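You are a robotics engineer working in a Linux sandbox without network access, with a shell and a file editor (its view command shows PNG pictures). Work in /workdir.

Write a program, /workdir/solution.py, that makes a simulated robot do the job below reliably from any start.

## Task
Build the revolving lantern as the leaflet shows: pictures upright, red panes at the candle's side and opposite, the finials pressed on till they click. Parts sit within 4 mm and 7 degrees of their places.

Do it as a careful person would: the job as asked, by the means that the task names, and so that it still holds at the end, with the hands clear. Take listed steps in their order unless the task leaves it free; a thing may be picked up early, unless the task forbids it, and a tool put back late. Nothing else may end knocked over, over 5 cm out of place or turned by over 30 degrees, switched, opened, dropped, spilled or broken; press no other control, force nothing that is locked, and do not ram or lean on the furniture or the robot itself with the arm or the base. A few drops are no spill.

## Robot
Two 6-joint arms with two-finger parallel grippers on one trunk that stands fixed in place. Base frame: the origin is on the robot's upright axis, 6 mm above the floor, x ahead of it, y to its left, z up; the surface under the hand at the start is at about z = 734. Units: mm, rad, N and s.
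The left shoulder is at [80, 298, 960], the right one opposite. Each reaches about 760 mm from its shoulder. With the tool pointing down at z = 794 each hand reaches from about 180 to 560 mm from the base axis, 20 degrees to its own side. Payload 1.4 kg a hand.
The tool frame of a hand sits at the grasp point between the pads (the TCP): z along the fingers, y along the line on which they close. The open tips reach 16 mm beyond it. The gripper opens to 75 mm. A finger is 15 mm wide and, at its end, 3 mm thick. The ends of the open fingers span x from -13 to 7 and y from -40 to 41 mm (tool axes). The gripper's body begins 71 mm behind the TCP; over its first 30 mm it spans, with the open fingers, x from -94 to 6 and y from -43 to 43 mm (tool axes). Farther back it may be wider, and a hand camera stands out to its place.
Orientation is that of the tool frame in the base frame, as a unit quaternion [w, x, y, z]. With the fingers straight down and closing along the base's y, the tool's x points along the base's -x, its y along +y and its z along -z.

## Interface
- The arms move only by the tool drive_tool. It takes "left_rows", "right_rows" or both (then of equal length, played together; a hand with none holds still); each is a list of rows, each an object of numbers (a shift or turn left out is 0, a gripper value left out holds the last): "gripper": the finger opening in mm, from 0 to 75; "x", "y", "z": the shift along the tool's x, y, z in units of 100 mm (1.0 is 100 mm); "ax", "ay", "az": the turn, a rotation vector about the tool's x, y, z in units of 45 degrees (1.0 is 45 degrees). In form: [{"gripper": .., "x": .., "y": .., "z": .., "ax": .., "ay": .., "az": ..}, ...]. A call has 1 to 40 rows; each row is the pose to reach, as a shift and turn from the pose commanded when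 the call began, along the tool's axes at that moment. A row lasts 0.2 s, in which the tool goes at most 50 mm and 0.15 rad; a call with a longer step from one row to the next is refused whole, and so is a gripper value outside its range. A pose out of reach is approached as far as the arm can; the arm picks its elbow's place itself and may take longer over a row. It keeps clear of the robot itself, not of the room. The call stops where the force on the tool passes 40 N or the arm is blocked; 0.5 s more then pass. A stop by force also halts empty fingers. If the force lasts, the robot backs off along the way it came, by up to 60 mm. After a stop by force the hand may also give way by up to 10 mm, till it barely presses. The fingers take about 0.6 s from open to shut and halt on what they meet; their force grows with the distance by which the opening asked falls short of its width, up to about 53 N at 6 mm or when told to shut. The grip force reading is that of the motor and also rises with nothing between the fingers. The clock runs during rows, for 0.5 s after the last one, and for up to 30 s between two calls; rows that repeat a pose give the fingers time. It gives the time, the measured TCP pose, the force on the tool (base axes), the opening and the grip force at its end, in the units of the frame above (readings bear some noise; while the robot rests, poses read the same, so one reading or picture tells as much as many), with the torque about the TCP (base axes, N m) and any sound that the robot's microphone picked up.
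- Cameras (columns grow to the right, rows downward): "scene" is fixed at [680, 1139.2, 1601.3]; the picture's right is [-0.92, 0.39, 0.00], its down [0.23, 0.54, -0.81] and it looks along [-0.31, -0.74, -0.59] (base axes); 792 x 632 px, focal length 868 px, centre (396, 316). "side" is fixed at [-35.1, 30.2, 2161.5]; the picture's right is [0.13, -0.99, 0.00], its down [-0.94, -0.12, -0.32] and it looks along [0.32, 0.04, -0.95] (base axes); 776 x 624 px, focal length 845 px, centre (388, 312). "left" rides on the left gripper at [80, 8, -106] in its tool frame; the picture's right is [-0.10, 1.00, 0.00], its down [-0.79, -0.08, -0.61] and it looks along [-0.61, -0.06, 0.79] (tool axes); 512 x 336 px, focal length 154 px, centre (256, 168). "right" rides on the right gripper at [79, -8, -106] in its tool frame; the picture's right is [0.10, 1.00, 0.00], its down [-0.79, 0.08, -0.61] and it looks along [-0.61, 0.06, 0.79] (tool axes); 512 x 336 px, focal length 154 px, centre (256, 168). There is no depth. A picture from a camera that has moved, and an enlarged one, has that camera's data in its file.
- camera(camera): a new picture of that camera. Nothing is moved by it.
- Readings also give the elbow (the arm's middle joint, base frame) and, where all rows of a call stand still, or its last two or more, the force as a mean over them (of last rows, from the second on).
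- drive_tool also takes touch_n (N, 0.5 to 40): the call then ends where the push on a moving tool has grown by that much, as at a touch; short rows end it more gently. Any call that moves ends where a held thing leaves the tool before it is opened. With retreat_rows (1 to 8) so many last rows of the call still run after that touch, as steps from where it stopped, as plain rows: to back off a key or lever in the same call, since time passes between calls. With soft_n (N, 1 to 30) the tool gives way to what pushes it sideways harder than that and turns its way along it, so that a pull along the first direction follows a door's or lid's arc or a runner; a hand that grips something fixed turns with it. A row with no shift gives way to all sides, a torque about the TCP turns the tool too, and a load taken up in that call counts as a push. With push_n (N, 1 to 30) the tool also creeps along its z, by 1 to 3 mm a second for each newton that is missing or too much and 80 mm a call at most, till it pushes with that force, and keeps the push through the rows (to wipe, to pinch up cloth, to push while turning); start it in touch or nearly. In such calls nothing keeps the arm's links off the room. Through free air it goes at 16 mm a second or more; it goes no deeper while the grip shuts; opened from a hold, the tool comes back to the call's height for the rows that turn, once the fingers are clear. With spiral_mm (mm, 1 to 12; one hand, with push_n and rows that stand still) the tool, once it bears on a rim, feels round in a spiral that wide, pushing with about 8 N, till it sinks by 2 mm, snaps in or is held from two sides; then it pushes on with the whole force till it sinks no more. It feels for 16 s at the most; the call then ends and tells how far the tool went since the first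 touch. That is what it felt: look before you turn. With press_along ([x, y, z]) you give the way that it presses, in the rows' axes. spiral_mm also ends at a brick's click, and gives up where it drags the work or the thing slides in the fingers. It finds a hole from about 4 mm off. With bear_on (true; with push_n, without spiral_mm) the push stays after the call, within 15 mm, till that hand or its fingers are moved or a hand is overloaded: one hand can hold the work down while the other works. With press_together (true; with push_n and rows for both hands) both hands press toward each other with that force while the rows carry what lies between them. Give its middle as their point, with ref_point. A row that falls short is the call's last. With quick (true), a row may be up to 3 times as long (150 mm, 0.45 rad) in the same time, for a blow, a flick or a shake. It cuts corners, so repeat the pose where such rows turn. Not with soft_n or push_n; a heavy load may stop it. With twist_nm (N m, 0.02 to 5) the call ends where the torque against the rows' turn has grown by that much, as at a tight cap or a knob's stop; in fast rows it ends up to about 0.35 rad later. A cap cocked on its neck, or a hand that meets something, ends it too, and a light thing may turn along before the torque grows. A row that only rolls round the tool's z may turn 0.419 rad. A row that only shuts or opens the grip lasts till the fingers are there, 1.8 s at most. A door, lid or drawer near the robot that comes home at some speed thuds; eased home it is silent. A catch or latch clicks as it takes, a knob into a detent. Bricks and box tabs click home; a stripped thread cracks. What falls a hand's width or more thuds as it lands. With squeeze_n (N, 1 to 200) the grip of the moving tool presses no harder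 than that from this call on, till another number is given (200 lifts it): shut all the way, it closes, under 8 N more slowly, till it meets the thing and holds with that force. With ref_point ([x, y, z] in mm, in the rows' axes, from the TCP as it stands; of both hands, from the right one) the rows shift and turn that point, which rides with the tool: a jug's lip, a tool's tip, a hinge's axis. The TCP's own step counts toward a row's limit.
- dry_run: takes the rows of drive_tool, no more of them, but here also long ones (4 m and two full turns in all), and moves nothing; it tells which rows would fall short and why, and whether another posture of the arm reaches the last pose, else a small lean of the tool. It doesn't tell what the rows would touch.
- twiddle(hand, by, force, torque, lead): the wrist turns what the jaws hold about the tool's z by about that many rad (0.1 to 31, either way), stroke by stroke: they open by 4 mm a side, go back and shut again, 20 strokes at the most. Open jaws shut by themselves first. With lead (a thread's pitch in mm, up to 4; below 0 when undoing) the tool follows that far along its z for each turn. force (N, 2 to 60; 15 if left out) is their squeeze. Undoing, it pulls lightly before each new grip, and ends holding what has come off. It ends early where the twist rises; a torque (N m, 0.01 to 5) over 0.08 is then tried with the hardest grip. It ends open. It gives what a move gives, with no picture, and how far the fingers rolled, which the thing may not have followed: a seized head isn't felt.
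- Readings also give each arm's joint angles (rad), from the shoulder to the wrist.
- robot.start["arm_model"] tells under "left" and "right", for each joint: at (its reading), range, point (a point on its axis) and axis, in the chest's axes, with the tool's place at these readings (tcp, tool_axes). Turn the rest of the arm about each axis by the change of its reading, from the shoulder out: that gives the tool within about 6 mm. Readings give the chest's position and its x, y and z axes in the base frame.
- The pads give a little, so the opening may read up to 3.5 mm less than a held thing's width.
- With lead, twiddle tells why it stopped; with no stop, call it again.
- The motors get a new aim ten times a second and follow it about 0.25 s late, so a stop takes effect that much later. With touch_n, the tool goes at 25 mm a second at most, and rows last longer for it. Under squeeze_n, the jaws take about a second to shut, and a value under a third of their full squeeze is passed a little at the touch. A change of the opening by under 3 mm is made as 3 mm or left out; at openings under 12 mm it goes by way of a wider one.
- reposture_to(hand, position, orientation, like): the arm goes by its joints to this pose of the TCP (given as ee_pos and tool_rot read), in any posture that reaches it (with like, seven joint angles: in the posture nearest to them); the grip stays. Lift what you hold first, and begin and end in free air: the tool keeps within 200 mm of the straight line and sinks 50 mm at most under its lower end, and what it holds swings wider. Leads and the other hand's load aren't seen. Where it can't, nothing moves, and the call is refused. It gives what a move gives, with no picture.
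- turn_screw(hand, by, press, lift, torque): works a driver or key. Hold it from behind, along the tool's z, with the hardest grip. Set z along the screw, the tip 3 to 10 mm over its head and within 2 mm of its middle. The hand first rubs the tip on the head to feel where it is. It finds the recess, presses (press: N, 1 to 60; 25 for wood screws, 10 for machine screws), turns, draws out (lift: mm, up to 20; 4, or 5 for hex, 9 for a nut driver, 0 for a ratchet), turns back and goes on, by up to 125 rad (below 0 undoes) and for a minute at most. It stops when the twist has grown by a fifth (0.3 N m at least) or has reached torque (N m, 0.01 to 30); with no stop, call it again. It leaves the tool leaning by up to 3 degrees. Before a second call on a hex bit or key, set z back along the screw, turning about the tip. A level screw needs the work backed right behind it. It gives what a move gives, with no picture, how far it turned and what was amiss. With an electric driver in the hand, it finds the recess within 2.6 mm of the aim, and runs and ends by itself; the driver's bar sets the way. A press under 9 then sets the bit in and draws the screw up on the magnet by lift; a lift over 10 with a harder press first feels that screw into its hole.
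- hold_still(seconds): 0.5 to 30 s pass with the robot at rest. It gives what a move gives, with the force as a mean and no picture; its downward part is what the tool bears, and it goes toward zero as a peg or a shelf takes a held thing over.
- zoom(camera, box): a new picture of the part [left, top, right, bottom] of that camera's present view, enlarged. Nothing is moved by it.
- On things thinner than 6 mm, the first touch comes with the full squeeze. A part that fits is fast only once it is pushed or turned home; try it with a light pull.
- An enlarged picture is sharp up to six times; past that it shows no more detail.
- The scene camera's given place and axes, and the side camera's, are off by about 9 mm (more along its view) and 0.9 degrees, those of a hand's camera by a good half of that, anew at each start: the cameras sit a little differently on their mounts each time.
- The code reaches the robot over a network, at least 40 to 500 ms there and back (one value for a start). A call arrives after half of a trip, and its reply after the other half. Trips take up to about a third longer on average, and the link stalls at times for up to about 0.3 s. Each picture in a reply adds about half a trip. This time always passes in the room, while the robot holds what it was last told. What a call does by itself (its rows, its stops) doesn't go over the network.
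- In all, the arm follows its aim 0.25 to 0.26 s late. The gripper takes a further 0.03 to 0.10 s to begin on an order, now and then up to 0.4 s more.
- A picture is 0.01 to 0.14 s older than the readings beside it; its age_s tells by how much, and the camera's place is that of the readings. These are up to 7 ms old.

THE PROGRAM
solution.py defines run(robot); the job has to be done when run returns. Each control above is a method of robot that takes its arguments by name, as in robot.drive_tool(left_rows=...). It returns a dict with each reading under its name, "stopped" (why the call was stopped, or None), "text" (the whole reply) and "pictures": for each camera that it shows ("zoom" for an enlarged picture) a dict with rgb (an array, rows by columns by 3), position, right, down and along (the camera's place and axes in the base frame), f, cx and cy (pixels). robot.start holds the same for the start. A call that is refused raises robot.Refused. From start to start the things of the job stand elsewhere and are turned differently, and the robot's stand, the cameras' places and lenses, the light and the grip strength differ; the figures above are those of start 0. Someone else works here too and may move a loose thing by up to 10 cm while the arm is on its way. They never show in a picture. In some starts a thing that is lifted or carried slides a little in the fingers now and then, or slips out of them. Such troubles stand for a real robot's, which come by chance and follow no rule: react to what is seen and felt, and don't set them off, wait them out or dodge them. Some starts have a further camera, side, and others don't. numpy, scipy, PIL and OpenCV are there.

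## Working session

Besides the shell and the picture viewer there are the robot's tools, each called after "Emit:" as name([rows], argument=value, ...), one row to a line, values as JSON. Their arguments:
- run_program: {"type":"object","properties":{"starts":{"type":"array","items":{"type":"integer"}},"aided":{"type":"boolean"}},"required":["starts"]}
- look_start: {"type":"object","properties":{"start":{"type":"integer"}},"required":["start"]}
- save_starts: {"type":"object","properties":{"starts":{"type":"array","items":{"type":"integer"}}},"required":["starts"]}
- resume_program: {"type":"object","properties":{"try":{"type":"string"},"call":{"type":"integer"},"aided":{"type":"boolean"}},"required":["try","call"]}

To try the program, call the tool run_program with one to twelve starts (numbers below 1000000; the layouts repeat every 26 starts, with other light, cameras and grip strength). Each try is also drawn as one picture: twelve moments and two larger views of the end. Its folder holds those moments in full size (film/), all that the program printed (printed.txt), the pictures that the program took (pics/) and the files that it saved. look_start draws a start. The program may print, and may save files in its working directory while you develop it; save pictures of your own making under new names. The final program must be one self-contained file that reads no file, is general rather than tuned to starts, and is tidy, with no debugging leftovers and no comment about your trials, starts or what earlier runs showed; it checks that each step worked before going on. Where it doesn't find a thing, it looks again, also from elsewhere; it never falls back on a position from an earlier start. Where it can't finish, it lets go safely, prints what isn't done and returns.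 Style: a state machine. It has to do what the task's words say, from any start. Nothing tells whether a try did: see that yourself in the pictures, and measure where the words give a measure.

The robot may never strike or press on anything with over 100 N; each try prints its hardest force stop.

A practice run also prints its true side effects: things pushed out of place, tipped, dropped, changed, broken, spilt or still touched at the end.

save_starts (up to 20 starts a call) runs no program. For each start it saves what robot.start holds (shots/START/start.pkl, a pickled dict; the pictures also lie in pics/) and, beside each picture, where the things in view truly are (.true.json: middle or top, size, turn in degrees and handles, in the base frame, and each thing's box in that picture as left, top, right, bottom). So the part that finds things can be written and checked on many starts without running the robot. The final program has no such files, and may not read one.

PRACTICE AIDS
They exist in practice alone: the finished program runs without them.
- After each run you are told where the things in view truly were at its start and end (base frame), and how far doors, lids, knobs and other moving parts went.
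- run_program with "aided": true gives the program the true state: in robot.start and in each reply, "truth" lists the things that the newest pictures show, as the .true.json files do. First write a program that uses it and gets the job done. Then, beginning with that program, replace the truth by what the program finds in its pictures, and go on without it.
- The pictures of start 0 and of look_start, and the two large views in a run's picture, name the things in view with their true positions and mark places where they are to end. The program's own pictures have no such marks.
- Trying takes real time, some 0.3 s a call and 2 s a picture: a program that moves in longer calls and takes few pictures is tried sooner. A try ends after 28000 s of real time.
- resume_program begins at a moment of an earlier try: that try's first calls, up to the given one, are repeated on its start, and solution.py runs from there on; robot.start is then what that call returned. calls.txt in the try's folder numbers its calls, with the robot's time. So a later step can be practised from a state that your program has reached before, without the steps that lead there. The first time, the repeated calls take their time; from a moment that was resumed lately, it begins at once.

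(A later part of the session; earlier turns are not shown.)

```bash
cd /workdir && cat src/55_scene*
```

```text
# ---------------------------------------------------------------- the scene

def turned(count, span=2 * PI, begin=0.0):
    return turn("z", begin + np.arange(count) * span / count)


def lying(count, middle, radius, degrees):
    """Poses of a long thing on its side, with that height of its axis over the origin."""
    return turned(count) @ shift(z=radius) @ turn("y", np.radians(degrees)) @ shift(z=-middle)


NUDGED = spread([10, 10, 0.1], [0.002, 0.002, 0.12])      # how a thing may have been pushed on the table
SLID = spread([5, 0.5, 5], [0.03, 0.12, 0.03])            # how it may have slid in the fingers, in the tool's axes
UNSEATED = spread(3, 0.05)                                # how it may sit wrong in its seat


class Thing(Node):
    """A part or a rack. rests are the poses in which it may lie on the table."""

    def __init__(self, belief, name, shape, rests=None):
        super().__init__(belief, None, pose(), np.zeros(6))
        self.name, self.shape, self.rests = name, shape, rests
        self.lost = True        # it has to be looked for
        self.solid = True       # the arms keep clear of where it was last seen
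        self.firm = False       # it sits as it should in the rack or the base that carries it

    def known(self):
        return not self.lost and (not isinstance(self.parent, Thing) or self.parent.known())

    def rides_on(self, other):
        return self is other or not self.lost and isinstance(self.parent, Thing) and self.parent.rides_on(other)

    def forget(self):
        self.parent, self.value, self.lost = None, pose(), True

    def put(self, parent, world, sigma, axes=None):
        super().put(parent, world, sigma, axes)
        self.lost = self.firm = False

    def middle(self):
        return apply(self.world(), self.shape.middle)

    def corners(self):
        return apply(self.world(), self.shape.corners)

    def gap(self, balls):
        """The least distance to the balls."""
        back, (middles, halves) = inv(self.world()), np.moveaxis(self.shape.boxes, 1, 0)
        centres = balls[..., :3] @ back[:3, :3].T + back[:3, 3]
        return (norm(np.maximum(np.abs(centres[..., None, :] - middles) - halves, 0)).min(-1) - balls[..., 3]).min(-1)


class Scene:
    """All that is known of the robot and the things, and the ways to learn more from pictures."""

    def __init__(self, robot):
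        self.belief = belief = Belief()
        self.arms = [Arm(robot, belief, side) for side in ("left", "right")]
        self.table = Node(belief, None, shift(z=740), spread([0, 0, 10], [0.001, 0.001, 0]))
        for arm, other in zip(self.arms, self.arms[::-1]):
            arm.camera, arm.other = Camera(robot, belief, arm.side, arm), other
        self.fixed = [Camera(robot, belief, name) for name in ("side", "scene") if name in robot.start["pictures"]]

        self.things = []
        self.trunk = self.add("trunk", trunk_shape())
        self.trunk.lost = False
        self.outline = self.add("outline", outline_shape())
        self.outline.solid = False
        self.base = self.add("base", base_shape(), turned(36))
        self.frame = self.add("top frame", frame_shape(), turned(9, PI / 2))
        self.leaflet = self.add("leaflet", leaflet_shape(), turned(32, 2.4, -1.2))
        self.post_rack = self.add("post rack", post_rack_shape(), turned(72))
        self.pane_rack = self.add("pane rack", pane_rack_shape(), turned(20, PI, -PI))
        self.wheel = self.add("vane wheel", wheel_shape(), turned(1))
        self.finials = [self.add("finial", finial_shape(), np.array([pose(), *lying(12, 12, 9.4, 88.2)])) for _ in CORNERS]
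        self.candle = self.add("candle", candle_shape(), np.array([pose(), *lying(12, 18, 14, 90)]))
        self.spindle = self.add("spindle", spindle_shape(), lying(72, 68, 7.5, 92))
        self.posts = [self.add("post", post_shape(), lying(72, 80, 9, 90)) for _ in POST_SLOTS]
        self.panes = [self.add("pane", pane_shape(), turned(18, PI) @ shift(0, 61, 1.5) @ turn("x", PI / 2))
                      for _ in PANE_SLOTS]
        for part, x in zip([self.spindle, *self.posts], (-110, *POST_SLOTS)):
            part.put(self.post_rack, shift(x, 0, 8), spread([0.5, 0.5, 0.2], [0.003, 0.003, 0.02]))
        for pane, y in zip(self.panes, PANE_SLOTS):
            pane.put(self.pane_rack, shift(0, y, 8) @ turn("x", -0.032 * np.sign(y)),
                     spread([1, 0.4, 0.2], [0.015, 0.002, 0.006]))
        for part in self.spindle, *self.posts, *self.panes:
            part.firm = True

    def add(self, *description):
        self.things.append(Thing(self.belief, *description))
        return self.things[-1]

    def known(self):
        return [thing for thing in self.things if thing.known()]

    def family(self, thing):
        return [other for other in self.things if other.rides_on(thing)]

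    def group(self, thing):
        """A thing and what sits firmly on it; they are matched as one."""
        return [other for other in self.family(thing) if other is thing or other.firm]

    def on_table(self):
        return [thing for thing in self.known() if thing.parent is self.table and thing is not self.leaflet]

    def table_z(self):
        return apply(self.table.world(), [400, 0, 0])[2]

    def screen(self, camera, but=()):
        """A function that tells which points (camera axes) the robot or the things hide."""
        back = inv(camera.world())
        bodies = [(thing.shape, thing.world()) for thing in self.known() if thing not in but]
        bodies += [(shape, arm.tool() @ X) for arm in self.arms if arm.hand not in but for shape, X in arm.fingers()]
        bodies = [(shape, inv(back @ T)) for shape, T in bodies]
        balls = np.vstack([arm.body_balls(arm.q)[:-len(CAMERA_BALLS) if arm is camera.arm else None] for arm in self.arms])
        if not camera.arm:
            balls = np.vstack([balls, *(arm.finger_balls(arm.q, arm.opening) for arm in self.arms)]) + [0, 0, 0, 22]
        balls = moved(back, balls) - [0, 0, 0, 3]

        def hidden(points):
            out = behind_balls(np.zeros(3), points, balls)
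            for shape, T in bodies:
                out |= shape.hides(T[:3, 3], apply(T, points), 0.4)
            return out
        return hidden

    def coupling(self, view, node):
        """How the belief's errors move a node before the camera, as steps in its own axes."""
        return adjoint(inv(node.world())) @ (node.motion() - view.camera.motion())

    def match(self, view, node, group=None, bodies=None):
        group = group or [node]
        bodies = bodies or [(thing.shape, inv(node.world()) @ thing.world()) for thing in group]
        A, expected = self.coupling(view, node), inv(view.camera.world()) @ node.world()
        return Match(view, bodies, self.screen(view.camera, group), expected, A @ self.belief.cov @ A.T)

    def accept(self, match, node, trust=1.0):
        """The Kalman update for a match."""
        belief, A = self.belief, self.coupling(match.view, node)
        cross = belief.cov @ A.T
        cov, saved, step = A @ cross + LEAST_DOUBT, belief.save(), np.zeros(len(cross))
        for _ in range(3):
            missing = to_step(inv(node.world()) @ match.view.camera.world() @ match.pose)
            step += cross @ np.linalg.solve(cov, missing)
            belief.restore(saved, step)
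        jump = to_step(inv(match.expected) @ match.pose)
        bent = np.diag(spread(0.03 * norm(jump[:3]), 0.05 * norm(jump[3:])) ** 2)
        information = trust * match.information
        belief.cov -= cross @ np.linalg.solve(np.eye(6) + information @ (cov + bent), information) @ cross.T
        belief.cov = (belief.cov + belief.cov.T) / 2

    def look(self, cameras, things, places=None, margin=25):
        """Updates the things from enlarged pictures, by default of all of them; tells which it found."""
        places = np.vstack([thing.corners() for thing in things]) if places is None else places
        views = [camera.take_of(places, margin) for camera in cameras]
        return [self.observe(views, thing) for thing in things]

    def observe(self, views, thing, least_count=20):
        """Whether a thing is about where it is believed to be; None if the pictures don't show that place.

        It is also sought in the wider range to which it may have shifted, if it is held or fits poorly.
        """
        before = self.belief.save()
        score = self.fit(views, thing, least_count)
        if score is None:
            return None
        best, needed = self.belief.save(), max(0.52, score + 0.07)
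        held = any(arm.held is thing for arm in self.arms)
        for order in itertools.permutations(views) if score < (0.88 if held else 0.72) else ():
            self.belief.restore(before)
            self.unsettle(thing)
            for view in views:
                if view.camera.arm and thing.parent is self.table:
                    view.camera.arm.hand.doubt(5 * WOBBLE)
            shifted = self.fit(order, thing, least_count) or 0
            if shifted > needed:
                score, needed, best = shifted, shifted, self.belief.save()
        self.belief.restore(best if score > 0.42 else before)
        return bool(score > 0.42)

    def fit(self, views, thing, least_count=20):
        """Takes in the matches of a thing in the pictures; tells how well it fits them."""
        scores, counts = [], []
        for view in views:
            match = self.match(view, thing, self.group(thing))
            if match.count >= least_count:
                scores.append(match.support - max(match.surprise - 12, 0) / 40)
                counts.append(match.count)
                if scores[-1] > 0.42:
                    self.accept(match, thing, ramp(scores[-1], 0.38, 0.72) ** 2)
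        return np.average(scores, weights=counts) if counts else None

    def seek(self, views, thing, carrier, poses):
        """Tries poses for a thing on a carrier, and keeps the best one if it fits well."""
        best, most = None, 0.62
        thing.put(carrier, poses[0], np.zeros(6))
        before = self.belief.save()
        for T in poses:
            thing.put(carrier, T, np.zeros(6))
            self.unsettle(thing)
            score = self.fit(views, thing) or 0
            if score > most:
                best, most = self.belief.save(), score
            self.belief.restore(before)
        self.belief.restore(best or before)
        return best is not None

    def unsettle(self, thing, share=1.0):
        """Allows for a thing having shifted on what carries it."""
        if thing.parent is self.table:
            thing.doubt(share * NUDGED)
        elif isinstance(thing.parent, Thing):
            thing.doubt(share * UNSEATED)
        else:
            thing.doubt(share * SLID, thing.parent.world())

    def check_table(self):
        """Marks as lost what a fixed camera shows to be gone from its place on the table."""
        unseen = things = self.on_table()
        for camera in self.fixed:
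            if unseen:
                overview = camera.take_of(np.vstack([thing.corners() for thing in unseen]), 25)
                unseen = [thing for thing in unseen if not self.check_place(overview, thing)]
        if any(thing.lost for thing in things):
            raise Trouble("no longer in its place: " + ", ".join(thing.name for thing in things if thing.lost))

    def check_place(self, view, thing):
        """Whether a picture settles if a thing is in its place. It doesn't where its camera has missed things twice."""
        camera = view.camera
        if sum(norm(place - thing.middle()) < 8 for place in camera.misses) >= 2:
            return False
        there = self.still_there(view, thing, 12, 0)
        if there is False:
            there = self.still_there(camera.take_of(thing.corners(), 35), thing, 30, 0.5)
        if there is False:
            thing.lost = True
            camera.misses.append(thing.middle())
        return there is not None

    def still_there(self, view, thing, least_count, share):
        """Like observe, but the belief stays as it is."""
        before = self.belief.save()
        self.unsettle(thing, share)
        match = self.match(view, thing, self.group(thing))
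        self.belief.restore(before)
        if match.count >= least_count and match.share > 0.4:
            return bool(min(match.support, match.colour() + 0.1) > 0.45)
        return None

    def has_risen(self, camera, thing, motion):
        """Whether a thing fits a picture better after some motion than where it stood."""
        poses, before, supports = np.array([pose(), motion]) @ thing.world(), self.belief.save(), []
        view = camera.take_of(np.vstack(apply(poses, thing.shape.corners)), 10)
        for T in poses:
            thing.put(self.table, T, spread(3, 0.03))
            supports.append(self.match(view, thing, self.group(thing)).support)
            self.belief.restore(before)
        return supports[1] > max(supports[0] + 0.1, 0.5)

    def redness(self, view, pane):
        """How red the visible spots on a pane's ground are."""
        T = inv(view.camera.world()) @ pane.world()
        spots = apply(T, PANE_GROUND)
        seen = view.shows(spots) & ~self.screen(view.camera, [pane])(spots) & (np.abs(unit(spots) @ T[:3, 1]) > 0.3)
        return view.at(view.colours["red"], spots[seen])

    def look_at_fingers(self, arm):
        """The fingers' edges tell how the camera sits on the hand."""
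        tips = np.vstack([apply(arm.tool() @ X, shape.points) for shape, X in arm.fingers()])
        match = self.match(arm.camera.take_of(tips, 10), arm.hand, bodies=arm.fingers())
        if match.support > 0.5:
            self.accept(match, arm.hand, 0.05)

    def align(self, camera):
        """Large things in their known places tell how a camera sits."""
        for thing in self.on_table():
            if thing.shape.radius > 100 and camera.whole.shows(apply(inv(camera.world()), thing.middle())):
                match = self.match(camera.take_of(thing.corners(), 50), thing, self.group(thing))
                if match.support > 0.75 and match.count > 100 and match.surprise < 25:
                    self.accept(match, thing, 0.3)

    def balance(self, view):
        """Takes the table's colour for the camera's white."""
        x, y = grid(np.arange(230, 650, 10), np.arange(-450, 450, 10))
        spots = apply(inv(view.camera.world()) @ self.table.world(), np.c_[x, y, 0 * x])
        colours = view.at(view.rgb, spots[view.shows(spots) & ~self.screen(view.camera)(spots)]) + 1
        if len(colours) > 50:
            view.camera.white = np.median(colours[colours.min(1) >= np.quantile(colours.min(1), 0.4)], axis=0)

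    def guesses(self, view, thing):
        """Places on the table where the colours suit the thing, best first, each with likely poses."""
        to_camera = inv(view.camera.world()) @ self.table.world()
        v, u = grid(np.arange(1, view.size[1], 3), np.arange(1, view.size[0], 3))
        rays = np.c_[(np.c_[u, v] - view.centre) / view.f, np.ones(len(u))]
        depth = to_camera[:3, 3] @ to_camera[:3, 2] / np.minimum(rays @ to_camera[:3, 2], -0.05)
        taken = self.screen(view.camera)(rays * depth[:, None]).reshape(len(np.unique(v)), -1).astype(np.uint8)
        taken = cv2.resize(cv2.dilate(taken, np.ones((3, 3))), view.size, interpolation=cv2.INTER_NEAREST)
        taken[[0, -1]] = taken[:, [0, -1]] = 1
        maps = {name: np.where(taken, 0.6 if name == "grey" else 0.35, image) for name, image in view.colours.items()}

        probes = [(colour, apply(inv(thing.world()) @ part.world(), points))
                  for part in self.family(thing) for colour, points in part.shape.probes]
        crowded = thing is self.base and len(self.family(thing)) > 1        # its parts may hide one another
        step = np.clip(thing.shape.radius / 22, 2, 9)
        x, y = grid(np.arange(140, 900, step), np.arange(-700, 760, step))
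        places, found = np.c_[x, y, 0 * x], []
        origins = apply(to_camera, places)
        for index, rest in enumerate(thing.rests):
            if thing.parent and len(self.family(thing)) > 1 and abs(wrap(yaw_of(rest) - yaw_of(thing.value))) > PI / 4:
                continue
            body = apply(rest, thing.shape.corners)
            outward = around(1, 0, 16)
            rim = outward * ((body @ outward.T).max(0)[:, None] + 9 + step) + UP * body[:, 2].mean()
            alive, score = np.flatnonzero(view.shows(origins)), 1.0
            for colour, points in [(c, apply(rest, p)) for c, p in probes] + [("grey", rim)]:
                value = view.at(maps[colour], origins[alive, None] + points @ to_camera[:3, :3].T).mean(1)
                value = np.maximum(value, 0.4 * (crowded and np.ndim(score)))
                kept = value > (0.15 if points is rim else 0.38)
                alive, score = alive[kept], (score * value)[kept]
            found.append(np.c_[score, places[alive, :2], np.full(len(alive), index)])
        found = np.vstack(found)
        found = found[np.argsort(-found[:, 0])]
        while len(found):
            near = norm(found[:, 1:3] - found[0, 1:3]) < max(16, 0.4 * thing.shape.radius)
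            best = [found[near & (found[:, 3] == index)] for index in dict.fromkeys(found[near, 3])][:13]
            yield [shift(*rows[rows[:, 0] > 0.95 * rows[0, 0], 1:3].mean(0)) @ thing.rests[int(rows[0, 3])] for rows in best]
            found = found[~near]

    def find(self, view, thing):
        """Looks for a lost thing where it last was and at the likely places in a picture, in enlarged ones."""
        guesses = list(itertools.islice(self.guesses(view, thing), 3))
        if thing.parent is self.table and view.shows(apply(inv(view.camera.world()), thing.middle())):
            guesses.append([thing.value])
        least = {"leaflet": 0.25, "finial": 0.7}.get(thing.name, 0.55)
        return any(self.identify(view.camera, thing, self.table.world() @ np.array(poses), least) for poses in guesses)

    def identify(self, camera, thing, poses, least_support=0.52):
        """Tries poses at one place on the table. The thing is lost if none of them fits."""
        family, doubt = self.family(thing), spread([6, 6, 0.1], [0.002, 0.002, min(0.2, 7 / thing.shape.radius)])
        carrier, before = thing.parent, self.belief.save()
        thing.put(self.table, poses[0], doubt)
        view, matches = camera.take_of(np.vstack([part.corners() for part in family]), 20), []
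        for T in poses[:13 if thing.shape.radius < 110 and len(family) == 1 else 4]:
            thing.put(self.table, T, doubt, shift(*apply(T, thing.shape.middle)))
            matches += [(self.match(view, thing, group), T) for group in (family, [thing])[:len(family)]]
        match, T = max(matches, key=lambda m: m[0].support + 0.25 * (len(m[0].bodies) > 1))
        thing.put(self.table, T, doubt * [30, 30, 1, 1, 1, 3], shift(*apply(T, thing.shape.middle)))
        if match.support > least_support and self.believable(match, thing):
            self.accept(match, thing, 0.001 if thing is self.leaflet else 0.3)
            self.turn_right_way(view, thing)
        else:
            thing.parent, thing.lost = carrier, True
            self.belief.restore(before)
        return not thing.lost

    def turn_right_way(self, view, thing):
        """Only its well tells the bare base's sides apart, and only the spindle the post rack's ends."""
        if self.family(thing) == [self.base]:
            turns, marks = QUARTERS, [(WELL_RIM, pose())]
        elif thing is self.post_rack and self.spindle.rides_on(thing):
            turns, marks = QUARTERS[::2], [(part.shape, part.value) for part in (self.spindle, self.posts[-1])]
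        else:
            return
        scores = [sum((match.support - 0.5) * match.count
                      for match in (self.match(view, thing, self.family(thing), [(shape, Q @ X)]) for shape, X in marks))
                  for Q in turns]
        if best := np.argmax(scores):
            thing.put(self.table, thing.world() @ turns[best], 0.3 * NUDGED)

    def believable(self, match, thing):
        middle = apply(match.view.camera.world() @ match.pose, thing.shape.middle)
        apart = min(norm(middle - other.middle()) for other in self.known() if not other.rides_on(thing))
        return match.colour() > 0.55 and match.count > 25 and apart > 15
```

```bash
cd /workdir && cat src/60_plan*
```

```text
# ---------------------------------------------------------------- planning

def grips_at(places, headings, leans, best_lean):
    """Tool poses for all combinations of the places, headings and leans (degrees), and their costs."""
    index, heading, lean = grid(np.arange(len(places)), headings, np.radians(leans))
    return pose(None, np.array(places)[index]) @ pointing(heading, lean), 3 * (lean - np.radians(best_lean)) ** 2 + 0.3 * (index > 0)


ALL_WAYS = np.arange(24) * PI / 12
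SQUARE_WAYS = np.arange(4) * PI / 2
FINGER_EDGE = np.array([[6, 0, 15], [-7.5, 0, 15], [-46, 0, -34]])
HOVER = 22.0        # a part is brought this far over its seat's rim before it is lowered


@dataclasses.dataclass(eq=False)
class Handling:
    """How a thing is taken: the width between the pads, the gap to leave, the way to lift, tool poses on it."""
    width: float
    gap: float
    lift: float
    grips: np.ndarray
    costs: np.ndarray
    skews: typing.Any = 0.0     # open jaws may come askew; they turn the thing on the table as they shut

    def entries(self):
        pivots = pose(None, apply(self.grips, 10 * UP))
        return pivots @ turn("z", self.skews) @ inv(pivots) @ self.grips


def low_grips(thing, height, clear=2):
    """Grips with the fingertips at that height of a thing's axis, and so far clear of what it rests on."""
    world = thing.world()
    heading, most = np.arctan2(world[1, 2], world[0, 2]), 25 if isinstance(thing.parent, Thing) else 49
    ways = ([heading, heading + PI], range(-32, 49, 8)) if tilt_of(world) > 0.8 else (ALL_WAYS, range(0, most, 8))
    grips, costs = grips_at([apply(world, height * UP)], *ways, 15)
    bank, k = grid([0, -0.2, 0.2] if tilt_of(world) > 0.8 else [0], np.arange(len(grips)))
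    grips = world @ turn("z", bank) @ inv(world) @ grips[k] @ shift(z=-10)
    short = thing.corners()[:, 2].min() + clear + 12 * np.abs(bank) - apply(grips, FINGER_EDGE)[..., 2].min(1)
    return inv(world) @ shift(z=np.maximum(short, 0)) @ grips, costs[k] / 2 + 15 * np.abs(bank)


def handling(thing):
    """The ways to take a thing as it now stands or lies."""
    lying = tilt_of(thing.world()) > 0.8
    if thing.name == "finial":
        return Handling(18.5, 20, 45, *(low_grips(thing, 12) if lying else low_grips(thing, 9, 5)))
    if thing.name == "post":
        upright = grips_at([116 * UP, 128 * UP], SQUARE_WAYS, range(-30, 76, 7), 30)
        return Handling(18, 26, 45, *(low_grips(thing, 105) if lying else upright))
    if thing.name == "spindle":
        upright = grips_at([116 * UP], ALL_WAYS, range(0, 76, 10), 30)
        return Handling(6, 26, 45, *(low_grips(thing, 70) if lying else upright))
    if thing.name == "candle":
        upright = grips_at([28 * UP], ALL_WAYS, range(0, 46, 9), 20)
        return Handling(28, 24, 45, *(low_grips(thing, 21) if lying else upright))
    if thing.name == "vane wheel":
        return Handling(14.8, 26, 45, *grips_at([63.5 * UP], ALL_WAYS, range(0, 61, 6), 30))
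    if thing.name == "pane":
        places = [[x, 0, 112] for x in (0, -20, 20)]
        return Handling(3, 20, 55, *grips_at(places, SQUARE_WAYS[::2], range(-30, 61, 10), 20))
    if thing.name == "top frame":
        grips, costs = grips_at([[0, 59, 17]], SQUARE_WAYS[::2], range(-20, 41, 10), 20)
        return Handling(30, 22, 45, (QUARTERS[:, None] @ grips).reshape(-1, 4, 4), np.tile(costs, 4))
    if thing.name == "pane rack":
        places = [[x, y, 32] for x in (-20, -46) for y in (PANE_SLOTS[0], PANE_SLOTS[-1])]
        grips, costs = grips_at(places, [0], (10, 25, 40, 50, 54), 30)
        return Handling(17.6, 17, 30, (QUARTERS[::2, None] @ grips).reshape(-1, 4, 4), np.tile(costs, 2))
    grips, costs = grips_at([[0, -59, 12.5]], SQUARE_WAYS[::2], (0, 10, 20, 30), 10)
    return Handling(33, 15, 35, grips @ shift(3, 0, -14), costs)


def towing(pane):
    """The ways to take the pane rack by a pane in it, while its rails can't be gripped."""
    grips, costs = grips_at([[0, 0, 112], [-42, 0, 104], [42, 0, 104]], SQUARE_WAYS[::2], range(0, 71, 14), 30)
    k, skews = grid(np.arange(len(grips)), np.linspace(-0.72, 0.72, 13))
    upright = shift(*apply(pane.value, 110 * UP) - 110 * UP)
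    return Handling(3, 36, 40, upright @ grips[k], costs[k] + 12 * np.abs(skews), skews)


def hooking():
    """The ways to put shut fingertips into the base's well."""
    grips, costs = grips_at([[*WELL, 9]], ALL_WAYS, (10, 18, 26, 34), 10)
    return Handling(0, 0, 27, grips @ shift(z=-16), costs)


@dataclasses.dataclass(eq=False)
class Seat:
    """A place for a thing on a node. All its poses will do, each at its cost."""
    name: str
    on: Node
    poses: np.ndarray
    costs: typing.Any = 0.0
    rims: tuple = ()        # the heights over the seat at which the part can catch on its way in
    tip: float = 0.0        # the height on the part of what has to be aimed best
    spare: float = 0.0      # the last of the way, which the fingers can't go
    sliding: bool = False   # the thing is slid there in a straight line
    part: Thing = None
    unsnapped: bool = False     # a snap fit that has yet to click

    @property
    def depth(self):
        return max(self.rims, default=0)

    def where(self):
        return self.on.world() @ self.poses[0]

    def goals(self):
        return shift(z=self.spare) @ self.on.world() @ self.poses

    def holds(self, part):
        """Whether a part sits here well within what the job allows, or ready to be snapped on."""
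        off, proud = inv(self.where()) @ part.world(), 5 * self.unsnapped
        x, y, z = apply(off, part.shape.middle) - part.shape.middle
        return np.hypot(x, y) < 3.2 and -3.2 < z < 3.2 + proud and tilt_of(off) < 0.11 + proud / 40

    def take(self, part):
        """From now on the part counts as a piece of the lantern."""
        self.part = part
        if not self.unsnapped:
            part.put(self.on, self.where(), spread(0.4, 0.004))
            part.firm = True


@dataclasses.dataclass(eq=False)
class Transfer:
    """An arm, which of the grips on a thing it takes, and the pose in which it brings the thing to a seat."""
    cost: float
    arm: Arm
    thing: Thing
    how: Handling
    choice: int
    seat: Seat = None
    place: np.ndarray = None

    @property
    def grip(self):
        return self.how.grips[self.choice]

    @property
    def entry(self):
        return self.how.entries[self.choice]

    def goal(self):
        return self.seat.on.world() @ self.place

    def cameras(self):
        return [self.arm.other.camera, self.arm.camera] if self.seat.rims else [self.arm.camera]


def first(transfers):
    return next(filter(None, transfers), None)


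def cheapest(transfers):
    return min(filter(None, transfers), key=lambda transfer: transfer.cost, default=None)


@contextlib.contextmanager
def imagined(arm, q):
    real, arm.calibration.q = arm.q, q
    try:
        yield
    finally:
        arm.calibration.q = real


@contextlib.contextmanager
def supposed(things, there):
    """Plans as if the things were there, or as if they were not."""
    real = [thing.solid for thing in things]
    for thing in things:
        thing.solid = there
    try:
        yield
    finally:
        for thing, solid in zip(things, real):
            thing.solid = solid


def ball_gap(a, b):
    return (norm(a[..., :, None, :3] - b[..., None, :, :3]) - a[..., :, None, 3] - b[..., None, :, 3]).min((-1, -2))


class Planner:
    """Chooses grips, ways and viewpoints that the arms reach without touching anything."""

    def __init__(self, scene):
        self.scene = scene
        self.random = np.random.default_rng(1)
        self.daring = 0.0       # from 0 to 1: how much of the usual margins may be given up

    def gaps(self, balls, but=(), floors=(), table=0.0):
        """The distances from the balls to the table and each thing. Table and floors count as that much lower."""
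        return [(balls[..., 2] - balls[..., 3]).min(-1) - self.scene.table_z() + table] + [
            thing.gap(balls) + table * (thing in floors) for thing in self.scene.things if thing.solid and thing not in but]

    def gap(self, balls, but):
        """The least distance from the balls to the things."""
        return np.min(self.gaps(balls, but)[1:], 0)

    def clearances(self, arm, q, opening, load=None, gripped=(), beside=()):
        """The gaps (mm) between the parts of the arm and all else. load is a thing and its pose in the tool's axes.

        The fingers may touch the things in gripped, and the load those in beside.
        """
        scene, body, fingers = self.scene, arm.body_balls(q), arm.finger_balls(q, opening)
        upper, carried = len(LINK_BALLS[1]), scene.family(load[0]) if load else []
        hand = np.concatenate([body[..., -len(CAMERA_BALLS) - len(LINK_BALLS[6]):, :], fingers[..., ::4, :]], -2)
        gaps = [*self.gaps(body[..., upper:, :], carried, table=4), ball_gap(hand, body[..., :upper + 4, :]) + 8,
                *self.gaps(fingers, [*carried, *gripped], (scene.base, scene.frame), 12),
                scene.trunk.gap(arm.guard_balls(q, opening))]
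        if load:
            balls = moved(arm.tool(q) @ load[1], load[0].shape.balls)
            gaps += [*self.gaps(balls, [*carried, *beside], table=15), ball_gap(balls, body[..., :upper, :])]
        return gaps

    def clearance(self, *posture, **options):
        return np.min(self.clearances(*posture, **options), 0)

    def all_balls(self, arm, q, load=None):
        parts = [arm.body_balls(q), arm.finger_balls(q, arm.opening)[..., ::2, :]]
        return np.concatenate(parts + ([moved(arm.tool(q) @ load[1], load[0].shape.balls)] if load else []), -2)

    def way(self, arm, goal, opening, margin=18.0):
        """Corners, as joint angles, of a short free way to the goal."""
        load = arm.held and (arm.held, arm.held.value)
        other, ends = self.all_balls(arm.other, arm.other.q), np.array([arm.q, goal])

        def room(q):
            return np.array([*self.clearances(arm, q, opening, load), ball_gap(self.all_balls(arm, q, load), other) - 15])

        raised, inside = arm.joints((shift(z=[40, 80, 140, 200])[:, None] @ arm.tool(ends)).reshape(-1, 4, 4))
        others = ends[0] + self.random.uniform(-0.1, 1.1, (160, 1)) * (ends[1] - ends[0])
        others += self.random.normal(size=(160, 6)) * 0.15 + self.random.uniform(size=(160, 2)) @ [
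            [0, -0.9, 0.6, 0.1, 0, 0], [0, 0, -0.6, 0.3, 0, 0]]
        nodes = np.vstack([raised[inside > 0.05], np.clip(others, arm.linkage.low + 0.15, arm.linkage.high - 0.15)])
        nodes = np.vstack([ends, nodes[room(nodes).min(0) > margin + 8]])
        levers, at_ends = np.array([400, 400, 330, 220, 170, 110]), room(ends)
        lengths = norm((nodes[:, None] - nodes) * levers) + 40
        for _ in range(250):
            before, route = dijkstra(lengths, indices=1, return_predecessors=True)[1], [0]
            while before[route[-1]] >= 0:
                route.append(before[route[-1]])
            if route[-1] != 1:
                break
            for a, b in zip(route, route[1:]):
                leg = np.linspace(nodes[a], nodes[b], int(lengths[a, b] / 14))
                needed = (at_ends[:, None] - 4 + 0.1 * norm((leg[:, None] - ends) * levers)).min(2)
                if (room(leg) < np.minimum(margin, needed)).any():
                    lengths[a, b] = lengths[b, a] = 0
                    break
            else:
                return nodes[route[1:]]
        raise NoWay(f"the {arm.side} arm has no free way")

    def strain(self, arm, tools, rise):
        """Joint angles at the tool poses and above them, and a cost for being near the arm's limits."""
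        q, inside = arm.joints(shift(z=np.linspace(0, rise, 3))[:, None] @ tools)
        cost = 4 * ramp(inside, 0.35, 0) ** 2 + 2 * ramp(q[..., 2], 1.0, 0.2) ** 2 + 0.5 * q[..., 4] ** 2 + 0.1 * q[..., 5] ** 2
        cost += 6 * ramp(tools[..., 2, 2], -0.55, 0)
        return q, np.where((inside > 0.08 - 0.07 * self.daring) & (np.abs(q[..., 4]) < 1.3), cost, np.inf).max(0)

    def crowding(self, clearance):
        return np.where(clearance > 3 - 4 * self.daring, 9 * ramp(clearance, 14, -2) ** 2, np.inf)

    def grip_costs(self, arm, thing, how):
        """The cost of taking a thing by each of its grips; infinite where the arm can't."""
        q, costs = self.strain(arm, thing.world() @ how.entries, how.lift)
        costs += how.costs
        usable = np.flatnonzero(np.isfinite(costs))
        if len(usable):
            room = self.clearance(arm, q[:, usable], how.width + how.gap, gripped=[thing]).min(0)
            if np.any(how.skews):
                swung = moved(thing.world() @ how.entries[usable] @ inv(how.grips[usable]), thing.shape.balls)
                room = np.minimum(room, self.gap(swung, self.scene.family(thing)))
            costs[usable] += self.crowding(room) + self.random.uniform(0, 0.1 + 2 * self.daring, len(usable))
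        return costs

    def delivery(self, arm, thing, how, costs, seat):
        """The best of an arm's grips and a seat's turns for lowering a thing into it, if any will do."""
        grip, goal = grid(np.flatnonzero(np.isfinite(costs)), np.arange(len(seat.poses)))
        if len(grip) == 0:
            return None
        q, total = self.strain(arm, seat.goals()[goal] @ how.grips[grip], seat.depth + HOVER)
        total += costs[grip] + np.broadcast_to(seat.costs, len(seat.poses))[goal]
        order, best = np.argsort(total)[:min(1500, np.isfinite(total).sum())], None
        for begin in range(0, len(order), 60):
            batch = order[begin:begin + 60]
            if best and total[batch[0]] > best.cost - 0.3:
                break
            load, postures = (thing, inv(how.grips[grip[batch]])), q[:, batch]
            if seat.sliding:
                ways = np.stack([between(thing.world(), T, np.linspace(0.1, 0.9, 7)) for T in seat.goals()[goal[batch]]], 1)
                postures = np.concatenate([postures, arm.joints(ways @ how.grips[grip[batch]])[0]])
            room = self.clearance(arm, postures, how.width + 14, load, beside=self.scene.family(seat.on)).min(0)
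            cost = total[batch] + self.crowding(room)
            if np.isfinite(cost.min()):
                k = batch[cost.argmin()]
                best = cheapest([best, Transfer(cost.min(), arm, thing, how, grip[k], seat, seat.poses[goal[k]])])
        return best

    def transfer(self, thing, seat, how=None):
        """The best way to take a thing from where it is to a seat, if there is one."""
        how = how or handling(thing)
        return cheapest(self.delivery(arm, thing, how, self.grip_costs(arm, thing, how), seat) for arm in self.scene.arms)

    def onward(self, arm, seat):
        """The best way to bring what an arm holds to a seat, if there is one."""
        how = Handling(arm.opening, 0, 0, inv(arm.held.value)[None], np.zeros(1))
        return self.delivery(arm, arm.held, how, how.costs, seat)

    def prospects(self, thing, poses, seat):
        """For each pose to which a thing might be shifted: what it would cost to bring it on to the seat."""
        how, best = handling(thing), np.full(len(poses), np.inf)
        for arm, k in itertools.product(self.scene.arms, self.random.permutation(len(how.grips))[:45]):
            plan = self.delivery(arm, thing, how, np.where(np.arange(len(how.grips)) == k, how.costs, np.inf), seat)
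            if plan:
                q, cost = self.strain(arm, poses @ plan.grip, how.lift)
                better = np.flatnonzero(plan.cost + cost < best)
                if len(better) and thing.parent is self.scene.table:
                    with supposed([thing], there=False):
                        cost[better] += self.crowding(self.clearance(arm, q[0, better], how.width + how.gap) - 2)
                best = np.minimum(best, plan.cost + cost)
        return best

    def viewpoint(self, arm, points, but=(), across=None, busy=None, distance=260, roll=0.8, margin=30):
        """Joint angles from which the arm's camera sees the points.

        It looks across the given direction, and keeps away from the other arm's postures in busy.
        """
        low, high = np.transpose([[-1.5, 1.5], [-0.7, 1.1], [0.7, 2.4], [-0.2, 1.2], [-0.7, 0.7], [-roll, roll]])
        q = self.random.uniform(low, high, (6000, 6))
        q[:, 3] = PI - q[:, 1:4].sum(1)
        q = q[((q > arm.linkage.low + 0.1) & (q < arm.linkage.high - 0.1)).all(1)]
        if across is not None:
            q[0] = arm.q
        eyes, whole = arm.tool(q) @ arm.camera.value, arm.camera.whole
        target = apply(inv(eyes), points.mean(0))
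        sight = unit(points.mean(0) - eyes[:, :3, 3])
        cost = np.log(norm(target) / distance) ** 2 * 6 + 0.25 * norm(q - arm.q) * (across is not None)
        cost += 20 * ramp((np.abs(whole.pixels(target) - whole.centre) / whole.size).max(1), 0.3, 0.5) ** 2
        if across is None:
            cost += 4 * ramp(sight[:, 2], -0.6, 0) + self.random.uniform(0, 2, len(q))
        else:
            cost += 5 * (unit(sight[:, :2]) @ unit(across[:2])) ** 4 + 6 * (sight[:, 2] + 0.45) ** 2
        busy, best = np.array([arm.other.q] if busy is None else [*busy, arm.other.q]), (np.inf, None)
        others = [self.all_balls(arm.other, at) + [0, 0, 0, 20] for at in busy] + [np.c_[points, np.full(len(points), 30)]]
        for batch in np.split(np.argsort(cost)[:1500], 15):
            if cost[batch[0]] > best[0] - 1:
                break
            balls = self.all_balls(arm, q[batch])
            room = np.min([ball_gap(balls, other) for other in others] + [self.clearance(arm, q[batch], 75)], 0)
            for k in batch[room > margin][:25]:
                with imagined(arm, q[k]), imagined(arm.other, busy[0]):
                    seen = apply(inv(arm.camera.world()), points)
                    hidden = ~whole.shows(seen) | self.scene.screen(arm.camera, but)(seen)
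                best = min(best, (cost[k] + 8 * hidden.mean(), k))
        if best[1] is None:
            raise NoWay(f"the {arm.side} camera has no place to look from")
        return q[best[1]]
```

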